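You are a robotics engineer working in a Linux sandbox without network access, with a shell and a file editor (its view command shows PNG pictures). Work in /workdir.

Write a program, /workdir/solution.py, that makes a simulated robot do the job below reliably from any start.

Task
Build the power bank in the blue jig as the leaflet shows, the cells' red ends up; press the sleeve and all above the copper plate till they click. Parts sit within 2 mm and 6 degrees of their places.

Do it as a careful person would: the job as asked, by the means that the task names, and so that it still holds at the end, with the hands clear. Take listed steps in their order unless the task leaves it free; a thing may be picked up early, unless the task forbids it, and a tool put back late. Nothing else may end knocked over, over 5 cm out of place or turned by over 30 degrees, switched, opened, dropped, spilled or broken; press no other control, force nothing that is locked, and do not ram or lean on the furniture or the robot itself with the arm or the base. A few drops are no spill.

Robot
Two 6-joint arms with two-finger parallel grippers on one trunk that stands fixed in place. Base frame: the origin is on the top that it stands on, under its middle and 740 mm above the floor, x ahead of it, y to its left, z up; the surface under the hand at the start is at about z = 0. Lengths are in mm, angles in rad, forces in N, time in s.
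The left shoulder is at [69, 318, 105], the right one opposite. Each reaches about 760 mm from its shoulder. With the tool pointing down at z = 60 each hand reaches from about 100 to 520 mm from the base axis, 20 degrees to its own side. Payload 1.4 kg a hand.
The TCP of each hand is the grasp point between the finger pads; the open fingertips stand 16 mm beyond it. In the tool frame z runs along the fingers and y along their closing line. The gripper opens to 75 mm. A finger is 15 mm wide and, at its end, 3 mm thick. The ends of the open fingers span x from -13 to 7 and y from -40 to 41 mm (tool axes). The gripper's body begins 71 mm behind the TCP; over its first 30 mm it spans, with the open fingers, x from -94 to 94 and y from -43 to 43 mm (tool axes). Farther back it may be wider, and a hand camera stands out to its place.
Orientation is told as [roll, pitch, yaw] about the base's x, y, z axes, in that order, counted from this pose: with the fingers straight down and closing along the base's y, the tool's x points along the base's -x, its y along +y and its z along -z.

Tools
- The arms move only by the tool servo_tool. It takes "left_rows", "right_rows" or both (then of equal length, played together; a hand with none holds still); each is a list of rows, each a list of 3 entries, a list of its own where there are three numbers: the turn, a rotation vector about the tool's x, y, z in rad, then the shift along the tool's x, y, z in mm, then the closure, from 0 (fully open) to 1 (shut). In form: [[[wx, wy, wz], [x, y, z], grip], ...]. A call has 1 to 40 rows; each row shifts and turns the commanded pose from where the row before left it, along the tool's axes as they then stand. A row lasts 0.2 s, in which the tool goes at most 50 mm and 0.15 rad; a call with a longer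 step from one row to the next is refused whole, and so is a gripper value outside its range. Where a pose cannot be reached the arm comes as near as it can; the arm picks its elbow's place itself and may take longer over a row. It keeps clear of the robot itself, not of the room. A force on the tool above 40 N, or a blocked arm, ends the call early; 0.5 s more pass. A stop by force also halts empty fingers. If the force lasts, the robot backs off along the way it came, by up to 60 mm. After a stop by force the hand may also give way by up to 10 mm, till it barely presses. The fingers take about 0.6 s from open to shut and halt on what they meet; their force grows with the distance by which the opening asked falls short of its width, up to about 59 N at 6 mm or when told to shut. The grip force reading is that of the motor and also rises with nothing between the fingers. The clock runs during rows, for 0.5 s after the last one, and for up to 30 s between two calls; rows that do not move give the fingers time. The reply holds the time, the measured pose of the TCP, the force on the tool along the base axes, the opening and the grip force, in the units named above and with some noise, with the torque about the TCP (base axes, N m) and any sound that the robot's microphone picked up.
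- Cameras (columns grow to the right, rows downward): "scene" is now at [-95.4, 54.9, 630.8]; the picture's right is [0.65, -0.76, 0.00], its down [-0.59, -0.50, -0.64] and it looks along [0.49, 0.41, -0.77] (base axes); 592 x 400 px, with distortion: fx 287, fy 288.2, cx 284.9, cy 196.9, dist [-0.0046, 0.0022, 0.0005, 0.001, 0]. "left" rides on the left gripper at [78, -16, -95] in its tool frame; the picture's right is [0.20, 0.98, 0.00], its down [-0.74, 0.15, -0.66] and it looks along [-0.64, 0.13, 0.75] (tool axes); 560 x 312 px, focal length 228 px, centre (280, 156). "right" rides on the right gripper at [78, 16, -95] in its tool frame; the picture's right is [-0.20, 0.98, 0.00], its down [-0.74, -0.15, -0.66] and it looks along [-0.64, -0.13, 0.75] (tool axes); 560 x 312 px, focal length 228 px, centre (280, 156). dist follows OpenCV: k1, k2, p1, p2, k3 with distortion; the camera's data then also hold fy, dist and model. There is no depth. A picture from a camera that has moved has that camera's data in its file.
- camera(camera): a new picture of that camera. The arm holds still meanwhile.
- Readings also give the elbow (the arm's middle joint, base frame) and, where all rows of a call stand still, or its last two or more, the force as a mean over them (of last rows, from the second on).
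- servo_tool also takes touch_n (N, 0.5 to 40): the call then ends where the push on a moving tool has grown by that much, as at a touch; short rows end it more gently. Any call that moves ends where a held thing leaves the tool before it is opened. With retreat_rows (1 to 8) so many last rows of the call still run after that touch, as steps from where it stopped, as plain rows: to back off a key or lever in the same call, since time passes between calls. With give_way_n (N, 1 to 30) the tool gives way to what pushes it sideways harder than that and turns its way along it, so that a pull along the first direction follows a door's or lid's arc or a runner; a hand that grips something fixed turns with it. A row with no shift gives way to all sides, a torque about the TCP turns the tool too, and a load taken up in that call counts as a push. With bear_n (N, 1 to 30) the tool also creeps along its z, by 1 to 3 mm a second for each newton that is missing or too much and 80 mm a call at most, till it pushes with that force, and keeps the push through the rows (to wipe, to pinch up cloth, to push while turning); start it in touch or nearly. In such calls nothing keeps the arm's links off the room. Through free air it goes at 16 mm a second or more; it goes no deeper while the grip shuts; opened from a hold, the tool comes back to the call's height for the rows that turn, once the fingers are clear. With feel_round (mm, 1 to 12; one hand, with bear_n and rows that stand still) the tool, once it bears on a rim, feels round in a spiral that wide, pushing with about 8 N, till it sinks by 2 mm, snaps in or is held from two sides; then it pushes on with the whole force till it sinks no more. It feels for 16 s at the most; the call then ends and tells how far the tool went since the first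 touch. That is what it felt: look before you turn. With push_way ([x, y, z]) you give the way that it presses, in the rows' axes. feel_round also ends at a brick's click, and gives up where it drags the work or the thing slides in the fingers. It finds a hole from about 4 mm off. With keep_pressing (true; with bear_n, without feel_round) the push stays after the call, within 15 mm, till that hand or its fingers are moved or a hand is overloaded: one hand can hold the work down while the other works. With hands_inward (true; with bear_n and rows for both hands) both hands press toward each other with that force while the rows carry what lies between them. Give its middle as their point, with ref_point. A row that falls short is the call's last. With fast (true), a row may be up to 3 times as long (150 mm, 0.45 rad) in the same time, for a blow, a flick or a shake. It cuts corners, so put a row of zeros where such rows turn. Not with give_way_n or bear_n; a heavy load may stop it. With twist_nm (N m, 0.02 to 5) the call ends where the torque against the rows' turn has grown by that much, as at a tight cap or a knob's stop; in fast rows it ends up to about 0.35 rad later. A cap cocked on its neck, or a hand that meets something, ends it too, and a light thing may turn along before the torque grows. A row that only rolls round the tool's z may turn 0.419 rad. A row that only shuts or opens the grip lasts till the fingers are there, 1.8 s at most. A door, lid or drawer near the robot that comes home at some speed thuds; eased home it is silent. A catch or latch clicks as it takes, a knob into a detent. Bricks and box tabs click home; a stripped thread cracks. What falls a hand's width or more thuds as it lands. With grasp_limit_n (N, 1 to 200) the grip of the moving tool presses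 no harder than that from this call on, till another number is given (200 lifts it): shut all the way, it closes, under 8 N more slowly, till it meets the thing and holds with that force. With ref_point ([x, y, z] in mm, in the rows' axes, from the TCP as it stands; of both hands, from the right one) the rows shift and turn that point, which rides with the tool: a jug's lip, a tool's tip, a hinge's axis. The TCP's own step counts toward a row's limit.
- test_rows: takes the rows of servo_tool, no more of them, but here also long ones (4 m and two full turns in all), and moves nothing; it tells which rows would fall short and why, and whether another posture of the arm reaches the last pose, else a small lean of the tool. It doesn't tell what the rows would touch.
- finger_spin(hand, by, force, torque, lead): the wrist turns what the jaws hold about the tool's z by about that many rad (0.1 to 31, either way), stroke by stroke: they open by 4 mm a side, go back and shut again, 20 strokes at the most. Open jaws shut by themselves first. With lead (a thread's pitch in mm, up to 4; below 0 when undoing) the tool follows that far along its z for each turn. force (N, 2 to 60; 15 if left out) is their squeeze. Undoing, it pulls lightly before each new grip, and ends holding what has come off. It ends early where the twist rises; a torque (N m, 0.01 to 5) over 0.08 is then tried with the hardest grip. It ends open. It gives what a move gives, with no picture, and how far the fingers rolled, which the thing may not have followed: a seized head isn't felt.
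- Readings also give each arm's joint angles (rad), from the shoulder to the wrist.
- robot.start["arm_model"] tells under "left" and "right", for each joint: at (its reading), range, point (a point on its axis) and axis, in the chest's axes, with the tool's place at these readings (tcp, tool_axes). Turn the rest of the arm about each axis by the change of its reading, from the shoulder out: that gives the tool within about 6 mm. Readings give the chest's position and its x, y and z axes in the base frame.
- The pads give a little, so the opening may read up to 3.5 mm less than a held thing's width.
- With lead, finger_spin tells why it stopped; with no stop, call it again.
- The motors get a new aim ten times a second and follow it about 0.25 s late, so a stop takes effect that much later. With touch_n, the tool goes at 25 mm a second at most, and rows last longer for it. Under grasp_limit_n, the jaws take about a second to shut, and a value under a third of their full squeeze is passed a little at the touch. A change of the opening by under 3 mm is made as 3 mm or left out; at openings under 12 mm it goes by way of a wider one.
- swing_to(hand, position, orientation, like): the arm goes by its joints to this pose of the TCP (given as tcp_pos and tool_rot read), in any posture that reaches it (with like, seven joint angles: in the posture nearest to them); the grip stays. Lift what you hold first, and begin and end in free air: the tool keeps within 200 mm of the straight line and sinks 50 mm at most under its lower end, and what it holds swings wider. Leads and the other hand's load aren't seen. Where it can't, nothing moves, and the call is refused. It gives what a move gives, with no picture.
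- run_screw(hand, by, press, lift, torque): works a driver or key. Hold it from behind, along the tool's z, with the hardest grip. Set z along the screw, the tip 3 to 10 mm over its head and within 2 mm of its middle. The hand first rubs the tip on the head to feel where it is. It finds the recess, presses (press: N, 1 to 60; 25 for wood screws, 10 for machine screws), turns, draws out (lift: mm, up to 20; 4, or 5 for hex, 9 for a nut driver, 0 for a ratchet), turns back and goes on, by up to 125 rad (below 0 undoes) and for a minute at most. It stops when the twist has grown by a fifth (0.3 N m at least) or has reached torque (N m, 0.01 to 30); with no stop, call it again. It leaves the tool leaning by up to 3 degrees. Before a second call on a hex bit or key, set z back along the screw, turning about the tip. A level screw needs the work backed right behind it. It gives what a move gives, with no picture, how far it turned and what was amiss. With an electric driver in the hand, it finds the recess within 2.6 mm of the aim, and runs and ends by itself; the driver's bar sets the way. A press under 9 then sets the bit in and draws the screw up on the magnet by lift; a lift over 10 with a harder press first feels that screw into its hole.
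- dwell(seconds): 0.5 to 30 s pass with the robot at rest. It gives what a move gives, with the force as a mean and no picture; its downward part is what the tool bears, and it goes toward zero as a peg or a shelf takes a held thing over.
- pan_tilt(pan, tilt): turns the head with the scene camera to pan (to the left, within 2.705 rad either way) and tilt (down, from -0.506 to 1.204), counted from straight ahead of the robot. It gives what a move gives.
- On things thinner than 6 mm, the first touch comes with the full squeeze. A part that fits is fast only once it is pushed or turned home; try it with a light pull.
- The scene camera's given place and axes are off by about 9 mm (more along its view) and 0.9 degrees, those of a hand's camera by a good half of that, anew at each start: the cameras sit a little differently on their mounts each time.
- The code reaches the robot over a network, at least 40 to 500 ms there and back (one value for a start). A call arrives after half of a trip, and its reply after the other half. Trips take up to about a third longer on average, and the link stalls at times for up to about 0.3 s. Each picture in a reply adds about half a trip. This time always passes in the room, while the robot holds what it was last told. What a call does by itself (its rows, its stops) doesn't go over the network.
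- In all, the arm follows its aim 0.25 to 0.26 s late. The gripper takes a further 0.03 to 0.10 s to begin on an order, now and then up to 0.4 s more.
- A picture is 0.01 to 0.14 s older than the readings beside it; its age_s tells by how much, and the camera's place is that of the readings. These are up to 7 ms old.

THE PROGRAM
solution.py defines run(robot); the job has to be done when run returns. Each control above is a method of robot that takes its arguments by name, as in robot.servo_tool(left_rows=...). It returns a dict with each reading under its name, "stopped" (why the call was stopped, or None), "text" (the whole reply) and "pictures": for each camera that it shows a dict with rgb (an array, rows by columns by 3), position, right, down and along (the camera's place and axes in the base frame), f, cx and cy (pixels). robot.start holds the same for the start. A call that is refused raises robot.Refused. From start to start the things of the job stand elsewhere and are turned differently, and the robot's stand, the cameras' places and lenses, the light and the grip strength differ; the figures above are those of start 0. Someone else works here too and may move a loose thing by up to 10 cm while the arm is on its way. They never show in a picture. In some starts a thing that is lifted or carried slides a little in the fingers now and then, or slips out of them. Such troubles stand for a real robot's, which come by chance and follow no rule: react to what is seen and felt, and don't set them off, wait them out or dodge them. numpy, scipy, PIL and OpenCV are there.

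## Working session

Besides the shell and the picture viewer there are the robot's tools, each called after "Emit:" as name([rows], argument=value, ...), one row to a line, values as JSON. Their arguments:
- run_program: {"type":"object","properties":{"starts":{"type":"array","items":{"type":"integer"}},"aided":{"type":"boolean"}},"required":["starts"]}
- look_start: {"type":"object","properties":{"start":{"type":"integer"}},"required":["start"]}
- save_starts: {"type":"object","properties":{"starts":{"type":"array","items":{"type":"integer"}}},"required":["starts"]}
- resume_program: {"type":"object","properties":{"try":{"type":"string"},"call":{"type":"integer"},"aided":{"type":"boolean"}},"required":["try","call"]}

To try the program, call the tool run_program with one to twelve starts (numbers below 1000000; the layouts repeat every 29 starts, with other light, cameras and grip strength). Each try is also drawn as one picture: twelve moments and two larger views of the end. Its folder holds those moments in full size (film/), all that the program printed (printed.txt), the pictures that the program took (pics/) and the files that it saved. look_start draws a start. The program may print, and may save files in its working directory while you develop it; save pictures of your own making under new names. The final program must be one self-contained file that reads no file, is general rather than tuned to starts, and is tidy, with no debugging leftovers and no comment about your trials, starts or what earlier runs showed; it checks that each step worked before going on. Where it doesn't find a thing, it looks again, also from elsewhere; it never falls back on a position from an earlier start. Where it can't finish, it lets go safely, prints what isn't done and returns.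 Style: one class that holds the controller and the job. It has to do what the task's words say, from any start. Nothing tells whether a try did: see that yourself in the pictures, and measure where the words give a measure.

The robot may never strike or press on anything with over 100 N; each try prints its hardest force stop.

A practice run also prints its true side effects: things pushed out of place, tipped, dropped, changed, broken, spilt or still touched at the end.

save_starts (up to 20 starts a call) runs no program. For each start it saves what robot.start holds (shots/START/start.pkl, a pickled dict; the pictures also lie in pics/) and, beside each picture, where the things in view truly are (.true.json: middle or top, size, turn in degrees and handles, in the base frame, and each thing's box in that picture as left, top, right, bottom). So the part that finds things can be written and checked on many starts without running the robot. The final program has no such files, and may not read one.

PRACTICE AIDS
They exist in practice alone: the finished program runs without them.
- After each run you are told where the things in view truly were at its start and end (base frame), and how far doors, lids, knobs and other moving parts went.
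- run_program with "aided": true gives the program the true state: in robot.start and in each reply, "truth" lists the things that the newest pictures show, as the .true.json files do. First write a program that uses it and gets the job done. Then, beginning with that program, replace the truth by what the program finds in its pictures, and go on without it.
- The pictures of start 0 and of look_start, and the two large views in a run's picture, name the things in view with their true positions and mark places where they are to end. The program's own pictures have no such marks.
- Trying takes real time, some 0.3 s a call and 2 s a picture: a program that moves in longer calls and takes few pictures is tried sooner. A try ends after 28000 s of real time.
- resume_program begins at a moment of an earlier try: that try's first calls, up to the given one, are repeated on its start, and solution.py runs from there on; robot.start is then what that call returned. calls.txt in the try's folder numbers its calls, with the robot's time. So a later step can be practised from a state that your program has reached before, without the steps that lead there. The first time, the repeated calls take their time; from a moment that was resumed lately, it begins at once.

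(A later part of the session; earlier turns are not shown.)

View /workdir/view/a.png

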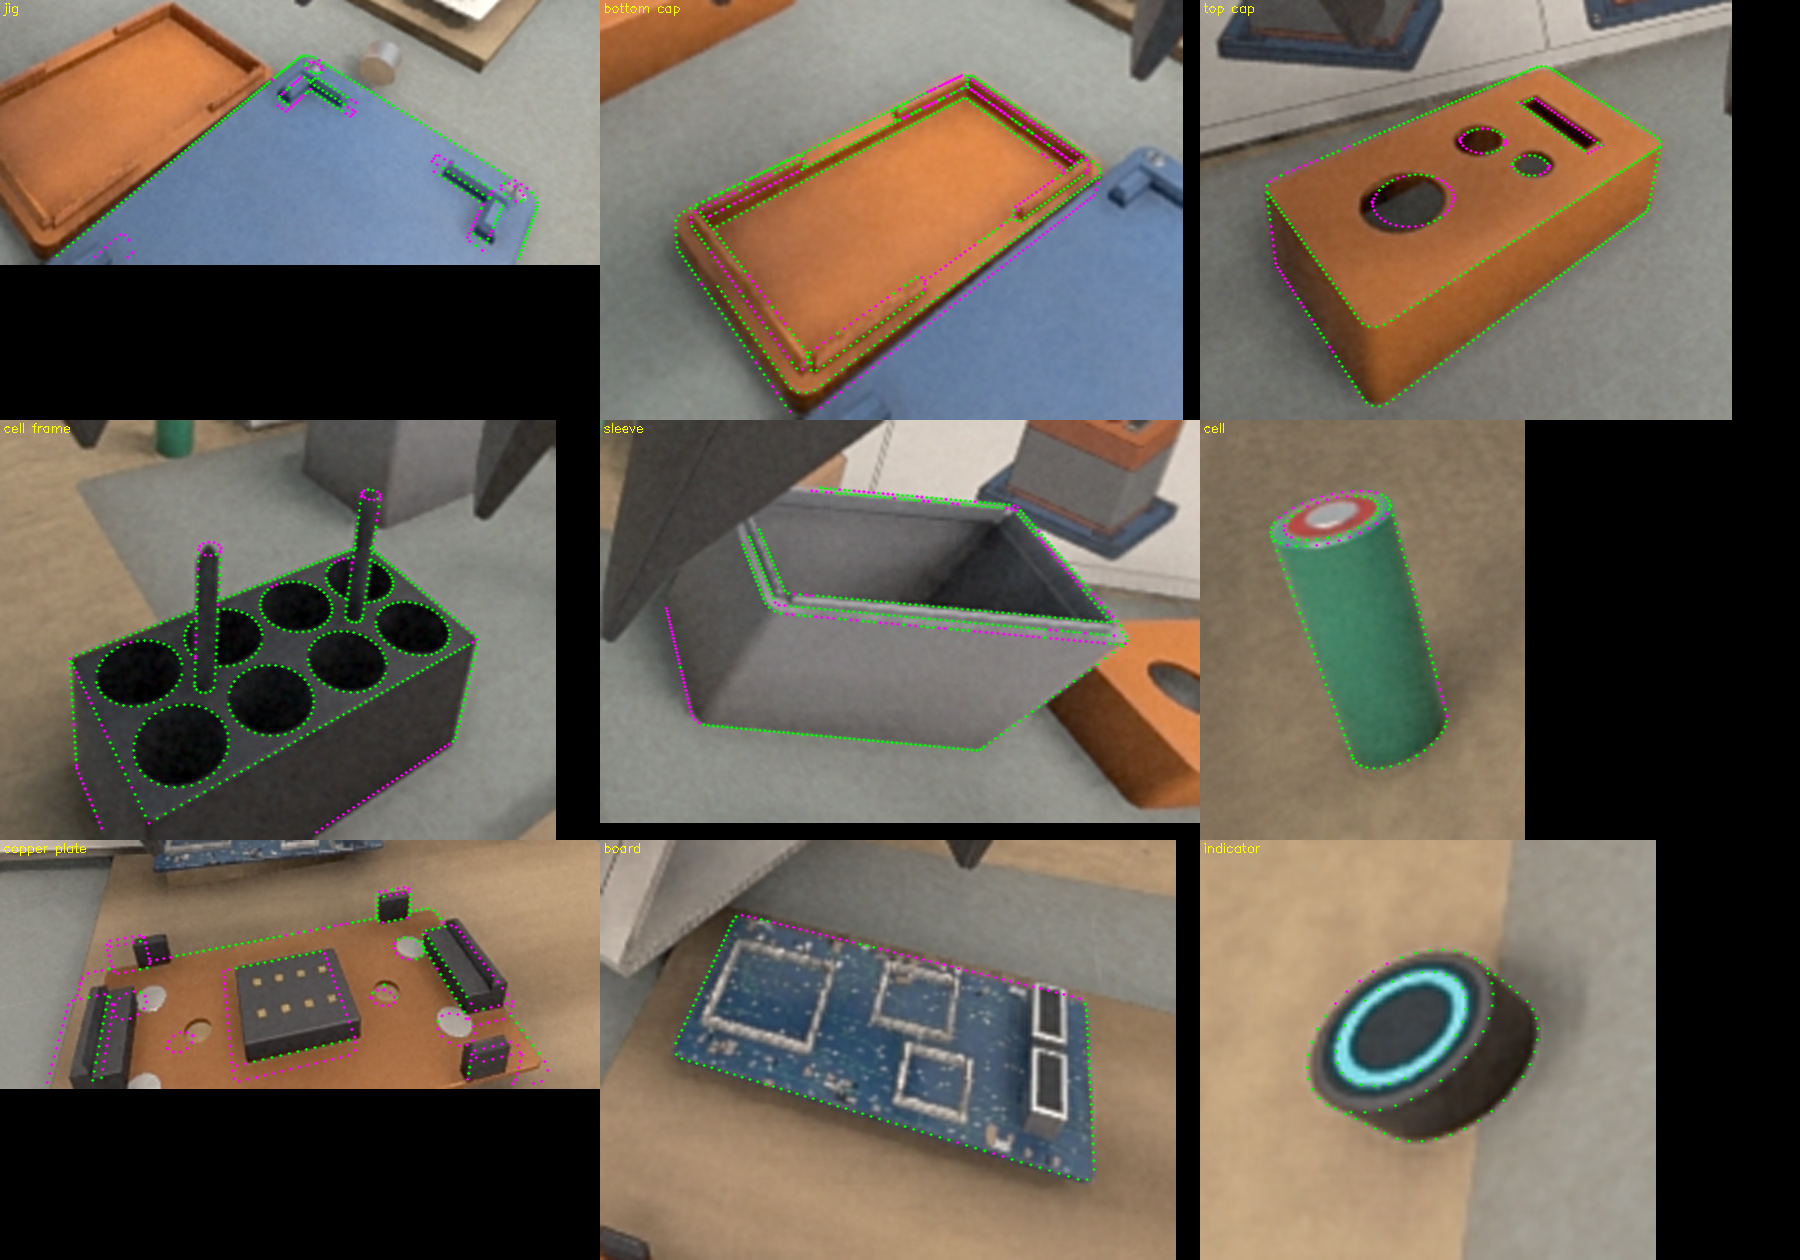

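```bash
cd /workdir && ls -la && ls src dev tools runs && wc -l src/* dev/*.py tools/*.py
```

```text
total 52
drwxr-xr-x 10 agent agent 4096 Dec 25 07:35 .
drwxr-xr-x 22 root  root  4096 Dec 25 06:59 ..
drwxr-xr-x  2 agent agent 4096 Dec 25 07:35 dev
drwxr-xr-x  2 agent agent 4096 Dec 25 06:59 pics
drwxr-xr-x 10 agent agent 4096 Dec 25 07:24 runs
drwxr-xr-x 31 agent agent 4096 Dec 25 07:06 shots
-rw-r--r--  1 agent agent 5810 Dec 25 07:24 solution.py
drwxr-xr-x  2 agent agent 4096 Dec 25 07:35 src
drwxr-xr-x  3 agent agent 4096 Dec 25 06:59 start0
drwxr-xr-x  2 agent agent 4096 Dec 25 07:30 tools
drwxr-xr-x  2 agent agent 4096 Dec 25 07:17 view
dev:
ba11.pkl
base0.py
mask_left.png
mask_right.png
sfm11.pkl
sfm12.pkl
sfm16.pkl
vis.py

runs:
002_start1
004_start11
005_start11
006_start11
007_start11
007_start12
007_start16
008_start11

src:
00_head.py
05_shapes.py
20_vision.py

tools:
armfit.py
ba2.py
crop.py
fingermask.py
kin0.py
mont.py
ortho.py
sfm.py
truths.py
   93 src/00_head.py
   57 src/05_shapes.py
  272 src/20_vision.py
   84 dev/base0.py
   23 dev/vis.py
   49 tools/armfit.py
   71 tools/ba2.py
   12 tools/crop.py
    9 tools/fingermask.py
   20 tools/kin0.py
   15 tools/mont.py
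   29 tools/ortho.py
   86 tools/sfm.py
   17 tools/truths.py
  837 total
```

```bash
cd /workdir && cat src/00_head.py src/05_shapes.py src/20_vision.py
```

```text
"""Builds the power bank in the blue jig, as its leaflet shows.

The arms' readings are some degrees off, so the program first calibrates each arm on
pictures of the jig. From then on it finds every part by fitting a model of its edges
to the hand camera's picture, and guides part and seat together by the same means.
Lengths are in mm, angles in rad, poses are 4 x 4 matrices in the base frame.
"""
import itertools
from types import SimpleNamespace as Record

import cv2
import numpy as np
from scipy.spatial.transform import Rotation

X, Y, Z = np.eye(3)
DOWN = np.diag([-1.0, 1.0, -1.0])
SIDE = {"left": -1, "right": 1}
JOINT_LOW = np.array([-2.583, -1.535, 0.035, -1.535, 0.035, -2.059])
JOINT_HIGH = np.array([3.019, 2.059, 3.054, 1.535, 3.106, 2.059])
WRIST_TO_TCP = np.array([44.0, 0.0, 166.35])


def turn(vector):
    return cv2.Rodrigues(np.asarray(vector, float))[0]


def turn_of(matrix):
    return Rotation.from_matrix(matrix[:3, :3]).as_rotvec()


def pose(place=(0, 0, 0), axes=np.eye(3)):
    matrix = np.eye(4)
    matrix[:3, :3], matrix[:3, 3] = axes, place
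    return matrix


def flat(x, y, z=0.0, yaw=0.0):
    return pose((x, y, z), turn(Z * yaw))


def inverse(matrix):
    return pose(-matrix[:3, :3].T @ matrix[:3, 3], matrix[:3, :3].T)


def carry(matrix, points):
    return np.asarray(points) @ matrix[:3, :3].T + matrix[:3, 3]


def nudge(matrix, twist):
    """Turns a pose about its own origin by twist[:3] and shifts it by twist[3:]."""
    return pose(matrix[:3, 3] + twist[3:], turn(twist[:3]) @ matrix[:3, :3])


def gap(first, second):
    """The twist that nudges the first pose onto the second."""
    return np.r_[turn_of(second[:3, :3] @ first[:3, :3].T), second[:3, 3] - first[:3, 3]]


def yaw_of(matrix):
    return np.arctan2(matrix[1, 0], matrix[0, 0])


def wrap(angle, period=2 * np.pi):
    return (angle + period / 2) % period - period / 2


def norm(vectors):
    return np.linalg.norm(vectors, axis=-1)


def unit(vectors):
    return vectors / (norm(vectors)[..., None] + 1e-12)


def spread(tilt, yaw, across, height):
    """Covariance of a twist, from standard deviations in degrees and mm."""
    return np.diag(np.r_[np.radians([tilt, tilt, yaw]), across, across, height] ** 2)


def block(colour, length, width, low, high, x=0.0, y=0.0, corner=0.0, kind="solid"):
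    """One layer of a shape: a rounded rectangle that is solid, a hole or only a mark."""
    return Record(colour=colour, length=length, width=width, low=low, high=high, x=x, y=y,
                  corner=corner, kind=kind)


def disc(colour, diameter, low, high, x=0.0, y=0.0, kind="solid"):
    return block(colour, diameter, diameter, low, high, x, y, diameter / 2, kind)


def mirrored(x, y):
    return sorted({(a * x, b * y) for a in (-1, 1) for b in (-1, 1)})


# Colours as ranges of log(red / green), log(blue / green) and log brightness against the table.
COLOURS = {
    "blue": ((-0.75, -0.13), (0.10, 0.60), (-1.5, 0.7)),
    "orange": ((0.42, 1.30), (-1.30, -0.33), (-1.5, 0.6)),
    "copper": ((0.36, 1.00), (-0.90, -0.28), (-1.2, 0.6)),
    "green": ((-1.80, -0.32), (-0.65, 0.00), (-1.6, 0.5)),
    "red": ((0.55, 1.80), (-0.25, 0.25), (-1.3, 0.5)),
    "cyan": ((-1.20, -0.25), (-0.02, 0.30), (-0.6, 1.0)),
    "black": ((-0.15, 0.22), (-0.22, 0.20), (-3.0, -0.55)),
    "grey": ((-0.03, 0.12), (-0.04, 0.14), (-1.4, 0.6)),
    "white": ((-0.08, 0.15), (-0.18, 0.08), (0.25, 1.5)),
    "steel": ((-0.12, 0.20), (-0.22, 0.12), (-0.8, 1.5)),
    "yellow": ((0.05, 0.35), (-1.00, -0.38), (-0.6, 1.0)),
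    "wood": ((0.10, 0.32), (-0.48, -0.18), (-1.0, 0.6)),
    "finger": ((-0.20, 0.35), (-0.30, 0.20), (-3.0, -0.40)),
}
COLOUR_TABLE = np.array(list(COLOURS.values()))
GRID = 4  # cells of a height map to the mm
SPACING = 1.6  # between the samples of an edge
EDGE = 0.07  # the contrast at which an edge counts by half
SOCKETS = mirrored(10.8, 10.8) + mirrored(32.4, 10.8)

# Each shape stands on z = 0 with its length along x.
SHAPES = {
    "jig": [block("blue", 135, 80, 0, 10, corner=5)]
    + [block("blue", 16, 4, 10, 13, x, y) for x, y in mirrored(43, 30.5)]
    + [block("blue", 4, 16, 10, 13, x, y) for x, y in mirrored(52.5, 21)]
    + [disc("steel", 6, 10, 10, x, y, "mark") for x, y in mirrored(62, 33.5)],
    "bottom cap": [block("orange", 100, 56, 0, 7, corner=4),
                   block("orange", 90, 46, 2.5, 7, kind="hole")]
    + [block("orange", 2, 46, 7, 10.4, x, y) for x, y in mirrored(46, 0)]
    + [block("orange", 29, 2, 7, 10.4, x, y) for x, y in mirrored(30.5, 24)],
    "spring plate": [block("white", 89, 45, 0, 1.6, corner=2)],
    "cell frame": [block("black", 89, 45, 0, 36)]
    + [disc("black", 19, 0, 36, x, y, "hole") for x, y in SOCKETS]
    + [disc("black", 4.5, 36, 73, x, y) for x, y in mirrored(21.6, 0)],
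    "cell": [disc("green", 18.3, 0, 65), disc("red", 14.5, 65, 65, kind="mark")],
    "sleeve": [block("grey", 100, 56, 0, 62, corner=4), block("grey", 94, 50, 62, 65),
               block("grey", 90, 46, 0, 65, kind="hole")],
    "copper plate": [block("copper", 89, 45, 0, 1.6, corner=2), block("black", 23, 22, 1.6, 6)]
    + [disc("copper", 5.5, 0, 1.6, x, y, "hole") for x, y in mirrored(21.6, 0)]
    + [disc("steel", 7, 1.6, 1.6, x, y, "mark") for x, y in mirrored(32.4, 10.8)]
    + [block("black", 8, 22, 1.6, 6, x, y) for x, y in mirrored(40, 0)]
    + [block("black", 8, 2, 1.6, 10, x, y) for x, y in mirrored(33, 21.5)],
    "board": [block("blue", 80, 40, 0, 1.6, corner=2)],
    "top cap": [block("orange", 100, 56, 0, 26, corner=4),
                disc("orange", 21, 24, 26, -22, 0, "hole"),
                disc("orange", 14, 24, 26, 7, 8, "hole"),
                disc("orange", 11, 24, 26, 11, -9, "hole"),
                block("orange", 8, 33, 24, 26, 31, 0, kind="hole")],
    "port cover": [block("black", 12, 38, 5, 8, corner=3)],
    "indicator": [disc("black", 20, 0, 12), disc("cyan", 14, 12, 12, kind="mark")],
    "torch": [disc("steel", 13, 0, 12), disc("yellow", 7, 12, 12, kind="mark")],
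    "button": [disc("red", 10, 0, 14)],
}


    # ------------------------------------------------------------------ models

    @staticmethod
    def rim_of(layer):
        """The corners of a layer's outline, counter-clockwise."""
        radius = min(layer.corner, layer.length / 2, layer.width / 2)
        half = np.array([layer.length, layer.width]) / 2 - radius
        steps = int(np.clip(radius * 2, 4, 12)) if radius else 0
        points = []
        for quarter, signs in enumerate(((1, 1), (-1, 1), (-1, -1), (1, -1))):
            angles = (quarter + np.linspace(0, 1, steps + 1)) * np.pi / 2
            points += list(half * signs + radius * np.c_[np.cos(angles), np.sin(angles)])
        points = np.array(points) + (layer.x, layer.y)
        return points[norm(points - np.roll(points, 1, 0)) > 1e-6]

    def model_of(self, layers):
        """A shape's height map, for sight lines and clearances, and samples of its edges."""
        half = np.max([[abs(k.x) + k.length / 2, abs(k.y) + k.width / 2] for k in layers], 0) + 1
        heights = np.full(np.ceil(half[::-1] * 2 * GRID).astype(int), -1.0, np.float32)
        rims, posts = [], []
        for index, layer in enumerate(layers):
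            points = self.rim_of(layer)
            if layer.kind != "mark":
                level = layer.high if layer.kind == "solid" else layer.low or -1
                cv2.fillPoly(heights, [np.int32(((points + half) * GRID - 0.5) * 16)], level, shift=4)
            sides = np.roll(points, -1, 0) - points
            normals = unit(sides[:, ::-1] * (1, -1)) * (-1 if layer.kind == "hole" else 1)
            along = np.r_[0, np.cumsum(norm(sides))]
            count = int(max(12, along[-1] / SPACING))
            marks = (np.arange(count) + 0.5) * along[-1] / count
            side = np.searchsorted(along, marks) - 1
            places = points[side] + unit(sides[side]) * (marks - along[side])[:, None]
            outline = layer.kind != "hole" and (index == 0 or layer.colour != layers[0].colour)
            tags = [layer.low, layer.high, list(COLOURS).index(layer.colour), outline, index]
            rims.append(np.c_[places, normals[side], np.tile(tags, (count, 1))])
            if layer.kind == "solid" and layer.high - layer.low > 3:
                posts.append(np.c_[points, normals, np.tile(tags, (len(points), 1)),
                                   np.roll(normals, 1, 0)])
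        top = max(k.high for k in layers)
        return Record(half=half, top=top, heights=heights, inner=cv2.erode(heights, np.ones((4, 4))),
                      rims=np.vstack(rims), posts=np.vstack(posts or [np.zeros((0, 11))]),
                      radius=norm(half - 1))

    @staticmethod
    def height_at(model, heights, points):
        cells = ((points[..., :2] + model.half) * GRID).astype(int)
        return heights[np.clip(cells[..., 1], 0, heights.shape[0] - 1),
                       np.clip(cells[..., 0], 0, heights.shape[1] - 1)]

    def hides(self, name, place, eye, points):
        """Which of the points the shape hides from the eye."""
        model, back = self.models[name], inverse(place)
        start = carry(back, points)
        ray = unit(carry(back, eye) - start) + 1e-9
        limits = (np.array([np.r_[-model.half, 0], np.r_[model.half, model.top]])[:, None] - start) / ray
        near = np.maximum(limits.min(0).max(1), 1.0)
        far = np.minimum(limits.max(0).min(1), norm(eye - points))
        hidden = far > near
        if hidden.any():
            near, far = near[hidden, None], far[hidden, None]
            steps = near + (far - near) * np.linspace(0, 1, int((far - near).max() / 1.2) + 2)
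            path = start[hidden, None] + steps[..., None] * ray[hidden, None]
            below = path[..., 2] < self.height_at(model, model.inner, path) - 0.2
            hidden[hidden] = (below & (path[..., 2] > 0.2)).any(1)
        return hidden

    def edges_of(self, name, place, view):
        """Rows of point, tangent, way into the shape, colour, outline flag, layer for its edges."""
        model, eye = self.models[name], carry(inverse(place), view.pose[:3, 3])
        scale = view.f / norm(eye - Z * model.top / 2)
        rims = model.rims[::int(max(1, 2.2 / (SPACING * scale)))]
        normal = np.c_[rims[:, 2:4], np.zeros(len(rims))]
        tangent, tags = np.cross(Z, normal), rims[:, 6:9]
        low, high = np.c_[rims[:, :2], rims[:, 4]], np.c_[rims[:, :2], rims[:, 5]]
        facing = (unit(eye - high) * normal).sum(1)
        wall = facing * (rims[:, 5] - rims[:, 4]) * scale
        above, under = eye[2] > rims[:, 5], (eye[2] < 0) & (rims[:, 4] == 0)
        upper = np.c_[high, tangent, np.where(above[:, None], -normal, -Z), tags]
        upper[(wall > 0) & above, 10] = 0
        lower = np.c_[low, tangent, np.where(wall[:, None] > 0, Z, -normal), tags]
        lower[(wall > 0) & under, 10] = 0
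        rows = [upper[np.where(above, (wall <= 0) | (wall > 2.2), wall > 0)], lower[(wall > 0) | under]]
        posts = model.posts
        sight = unit(eye[:2] - posts[:, :2])
        after, before = (sight * posts[:, 2:4]).sum(1), (sight * posts[:, 9:11]).sum(1)
        for post in posts[after * before < 0]:
            count = int(max(2, (post[5] - post[4]) * min(1 / SPACING, scale / 2.5)))
            inward = np.r_[-post[2:4] - post[9:11], 0]
            inward -= unit(np.r_[eye[:2] - post[:2], 0]) * (inward[:2] @ unit(eye[:2] - post[:2]))
            levels = post[4] + (post[5] - post[4]) * (np.arange(count) + 0.5) / count
            rows.append(np.c_[np.tile(post[:2], (count, 1)), levels,
                              np.tile(np.r_[Z, inward, post[6:9]], (count, 1))])
        rows = np.vstack(rows)
        rows[:, :9] = (rows[:, :9].reshape(-1, 3) @ place[:3, :3].T).reshape(-1, 9)
        rows[:, :3] += place[:3, 3]
        return rows

    # ------------------------------------------------------------------ pictures

    def view_of(self, camera, picture):
        rgb, f = np.asarray(picture["rgb"]), picture["f"]
        centre = np.array([picture["cx"], picture["cy"]]) - 0.5
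        if "dist" in picture:
            lens = np.array([[f, 0, centre[0]], [0, picture["fy"], centre[1]], [0, 0, 1]])
            even = np.array([[f, 0, centre[0]], [0, f, centre[1]], [0, 0, 1]])
            rgb = cv2.undistort(rgb, lens, np.array(picture["dist"], float), None, even)
        image = cv2.GaussianBlur(rgb.astype(np.float32), (0, 0), 0.5)
        logs = np.log(cv2.GaussianBlur(image, (0, 0), 0.5) + 10)
        tones = np.dstack([logs[..., 0] - logs[..., 1], logs[..., 2] - logs[..., 1], logs.mean(2)])
        sample = tones[::3, ::3].reshape(-1, 3)
        casts = self.casts.setdefault(camera, [])
        wood = np.array([0.16, -0.29, 4.75])
        for _ in range(4):
            near = sample[(norm(sample[:, :2] - wood[:2]) < 0.11) & (sample[:, 2] > 3.9)]
            wood = np.median(near, 0) if len(near) > 300 else wood
        casts.append(wood)
        tones -= np.r_[np.median(casts, 0)[:2] - (0.16, -0.29), np.percentile(sample[:, 2], 65)]
        left, _, right = np.linalg.svd(np.c_[picture["right"], picture["down"], picture["along"]])
        told = pose(picture["position"], left @ right)
        return Record(camera=camera, image=image, tones=tones, f=f, centre=centre, told=told,
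                      pose=told, free=np.ones(rgb.shape[:2], np.uint8), maps={})

    @staticmethod
    def project(view, points):
        local = (points - view.pose[:3, 3]) @ view.pose[:3, :3]
        return view.centre + view.f * local[..., :2] / np.maximum(local[..., 2:], 5)

    @staticmethod
    def unproject(view, pixel, height):
        ray = view.pose[:3, :3] @ np.r_[(np.asarray(pixel) - view.centre) / view.f, 1]
        return view.pose[:3, 3] + ray * (height - view.pose[2, 3]) / min(ray[2], -0.02)

    @staticmethod
    def lookup(image, pixels, *first):
        cells = np.rint(pixels).astype(int)
        return image[(*first, np.clip(cells[..., 1], 0, image.shape[len(first)] - 1),
                      np.clip(cells[..., 0], 0, image.shape[len(first) + 1] - 1))]

    @staticmethod
    def likeness(tones, colour):
        """How well tones match a colour (a name or an array of indices), from 0 to 1."""
        ranges = np.array(COLOURS[colour]) if isinstance(colour, str) else COLOUR_TABLE[colour]
        outside = np.maximum(ranges[..., 0] - tones, tones - ranges[..., 1]) / (0.08, 0.08, 0.25)
        return np.clip(1 - outside.max(-1), 0, 1)

    def colour_map(self, view, colour):
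        if colour not in view.maps:
            view.maps[colour] = np.float32(self.likeness(view.tones, colour))
        return view.maps[colour]

    @staticmethod
    def edge_maps(view):
        """Edge strength in eight directions, widened by a pixel."""
        if "edges" not in view.maps:
            across, down = (cv2.Sobel(view.image, -1, *order) / 8 for order in ((1, 0), (0, 1)))
            light, maps = view.image.mean(2) + 30, []
            for angle in np.arange(8) * np.pi / 8:
                normal = norm(across * np.cos(angle) + down * np.sin(angle))
                tangent = norm(down * np.cos(angle) - across * np.sin(angle))
                strength = np.float32(np.maximum(normal - tangent, 0) / light) ** 2
                strength = cv2.dilate(strength / (strength + EDGE ** 2), np.ones((3, 3)))
                maps.append(cv2.GaussianBlur(strength, (0, 0), 0.7))
            view.maps["edges"] = np.array(maps)
        return view.maps["edges"]

    def seen_edges(self, view, parts, place, others=()):
        """The edge samples of a rigid group that the view shows, with their pixels and normals."""
        placed = [(name, place @ offset) for name, offset in parts]
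        rows = np.vstack([self.edges_of(name, where, view) for name, where in placed])
        total = len(rows)
        for name, where in placed + list(others):
            if name in self.models:
                rows = rows[~self.hides(name, where, view.pose[:3, 3], rows[:, :3])]
                total = len(rows) if any(where is own for _, own in placed) else total
        pixels = self.project(view, rows[:, :3])
        along = self.project(view, rows[:, :3] + 0.1 * rows[:, 3:6]) - pixels
        normals = unit(along[:, ::-1] * (1, -1))
        inward = ((self.project(view, rows[:, :3] + 0.1 * rows[:, 6:9]) - pixels) * normals).sum(1)
        normals[inward > 0] *= -1
        shown = ((pixels > 2) & (pixels < np.array(view.free.shape[::-1]) - 3)).all(1)
        shown &= self.lookup(view.free, pixels) > 0
        return Record(rows=rows[shown], pixels=pixels[shown], normals=normals[shown],
                      share=shown.sum() / max(total, 1))

    def edge_offers(self, view, seen, reach):
        """Offsets along each sample's normal at which the picture has an edge, and their merit."""
        steps = np.arange(-reach - 2, reach + 2.1, 0.5)
        path = np.float32(seen.pixels[:, None] + steps[:, None] * seen.normals[:, None])
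        tangent = np.float32(seen.normals[:, None, ::-1] * (1, -1))
        profile = sum(cv2.remap(view.image, path + shift * tangent, None, cv2.INTER_LINEAR,
                                borderMode=cv2.BORDER_REPLICATE) for shift in (-1, 0, 1)) / 3
        slope = norm(profile[:, 2:] - profile[:, :-2])
        before, peak, after = slope[:, 2:-4], slope[:, 3:-3], slope[:, 4:-2]
        offsets = steps[4:-4] + 0.25 * (before - after) / np.minimum(before - 2 * peak + after, -1e-6)
        strength = (peak / (profile[:, 4:-4].mean(2) + 30)) ** 2
        tones = cv2.remap(view.tones, path, None, cv2.INTER_LINEAR, borderMode=cv2.BORDER_REPLICATE)
        like = self.likeness(tones, seen.rows[:, 9].astype(int)[:, None])
        inside = np.maximum(like[:, :-8], like[:, 1:-7])
        merit = strength / (strength + EDGE ** 2) * (0.1 + 0.9 * inside)
        merit *= np.where(seen.rows[:, 10:11] > 0, 1 - 0.6 * like[:, 8:], 0.7)
        return offsets, merit * ((peak > before) & (peak >= after))

    @staticmethod
    def slopes(view, seen, origin):
        """How far each sample moves along its normal, in pixels, for a twist about the origin."""
        local = (seen.rows[:, :3] - view.pose[:3, 3]) @ view.pose[:3, :3]
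        push = np.c_[seen.normals, -(seen.normals * local[:, :2]).sum(1) / local[:, 2]]
        push = (push * view.f / local[:, 2:]) @ view.pose[:3, :3].T
        return np.c_[np.cross(seen.rows[:, :3] - origin, push), push]

    def fit(self, view, parts, start, doubt, others=(), first=None, widths=(2.0, 1.0, 0.6)):
        """Fits a rigid group's edges to the view, from a pose with the covariance `doubt`."""
        place = start if first is None else first
        prior = np.linalg.inv(doubt)
        found = Record(pose=place, doubt=doubt, weight=np.zeros((6, 6)), score=0.0, share=0.0, count=0)
        for width in widths:
            seen = self.seen_edges(view, parts, place, others)
            if len(seen.rows) < 6:
                return found
            offsets, merit = self.edge_offers(view, seen, np.ceil(2 * width + 1))
            slopes, shift = self.slopes(view, seen, place[:3, 3]), np.zeros(6)
            noise = 0.35 ** 2 * max(1.0, len(slopes) / 30)
            for _ in range(4):
                pull = merit * np.exp(-0.5 * ((offsets - (slopes @ shift)[:, None]) / width) ** 2)
                best = np.arange(len(pull)), pull.argmax(1)
                weight = slopes.T * pull[best] @ slopes / noise
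                shift = np.linalg.solve(weight + prior, slopes.T @ (pull[best] * offsets[best]) / noise
                                        + prior @ gap(place, start))
            place = nudge(place, shift)
        return Record(pose=place, doubt=np.linalg.inv(weight + prior), weight=weight, share=seen.share,
                      score=pull[best].sum() / np.where(seen.rows[:, 10] > 0, 1, 0.7).sum(),
                      count=len(slopes), seen=seen, pull=pull[best], miss=offsets[best] - slopes @ shift)

    def search(self, view, parts, start, reach, swing, others=(), axes=np.eye(3)):
        """The best few poses within `reach` along two axes and `swing` round the third."""
        step = 2.4 * norm(start[:3, 3] - view.pose[:3, 3]) / view.f
        radius = max(self.models[name].radius for name, _ in parts)
        line = np.arange(-np.ceil(reach / step), np.ceil(reach / step) + 1) * step
        shifts = np.array(list(itertools.product(line, line))) @ axes[:, :2].T
        count = int(np.ceil(swing * radius / (1.5 * step)))
        edges, found = self.edge_maps(view), []
        for angle in np.linspace(-swing, swing, 2 * count + 1):
            place = nudge(start, np.r_[axes[:, 2] * angle, 0, 0, 0])
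            seen = self.seen_edges(view, parts, place, others)
            if len(seen.rows) < 6:
                continue
            some = np.unique(np.linspace(0, len(seen.rows) - 1, 130).astype(int))
            rows, normals = seen.rows[some], seen.normals[some]
            pixels = self.project(view, rows[:, :3] + shifts[:, None])
            way = np.rint(np.arctan2(normals[:, 1], normals[:, 0]) * 8 / np.pi).astype(int) % 8
            merit = self.lookup(edges, pixels, way)
            for index in np.unique(rows[:, 9]).astype(int):
                own, like = rows[:, 9] == index, self.colour_map(view, list(COLOURS)[index])
                inside, outside = (self.lookup(like, pixels[:, own] + k * normals[own]) for k in (-2.0, 2.5))
                merit[:, own] *= (0.1 + 0.9 * inside) * np.where(rows[own, 10] > 0, 1 - 0.6 * outside, 0.7)
            scores = np.where(self.lookup(view.free, pixels) > 0, merit, 0.2).mean(1)
            found += [(scores[k], nudge(place, np.r_[0, 0, 0, shifts[k]])) for k in np.argsort(-scores)[:6]]
        best = []
        for _, place in sorted(found, key=lambda entry: -entry[0]):
            apart = (gap(place, other) * np.r_[[radius] * 3, 1, 1, 1] for other in best)
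            if all(norm(twist) > 2.5 * step for twist in apart):
                best.append(place)
                if len(best) == 3:
                    break
        return best

    def locate(self, view, parts, start, doubt, reach, swing, others=()):
        """Searches round a pose and fits the most promising places; gives the best fit."""
        fits = [self.fit(view, parts, start, doubt, others, first)
                for first in self.search(view, parts, start, reach, swing, others) or [start]]
        return max(fits, key=lambda found: found.score * min(1.0, found.count / 15))
```

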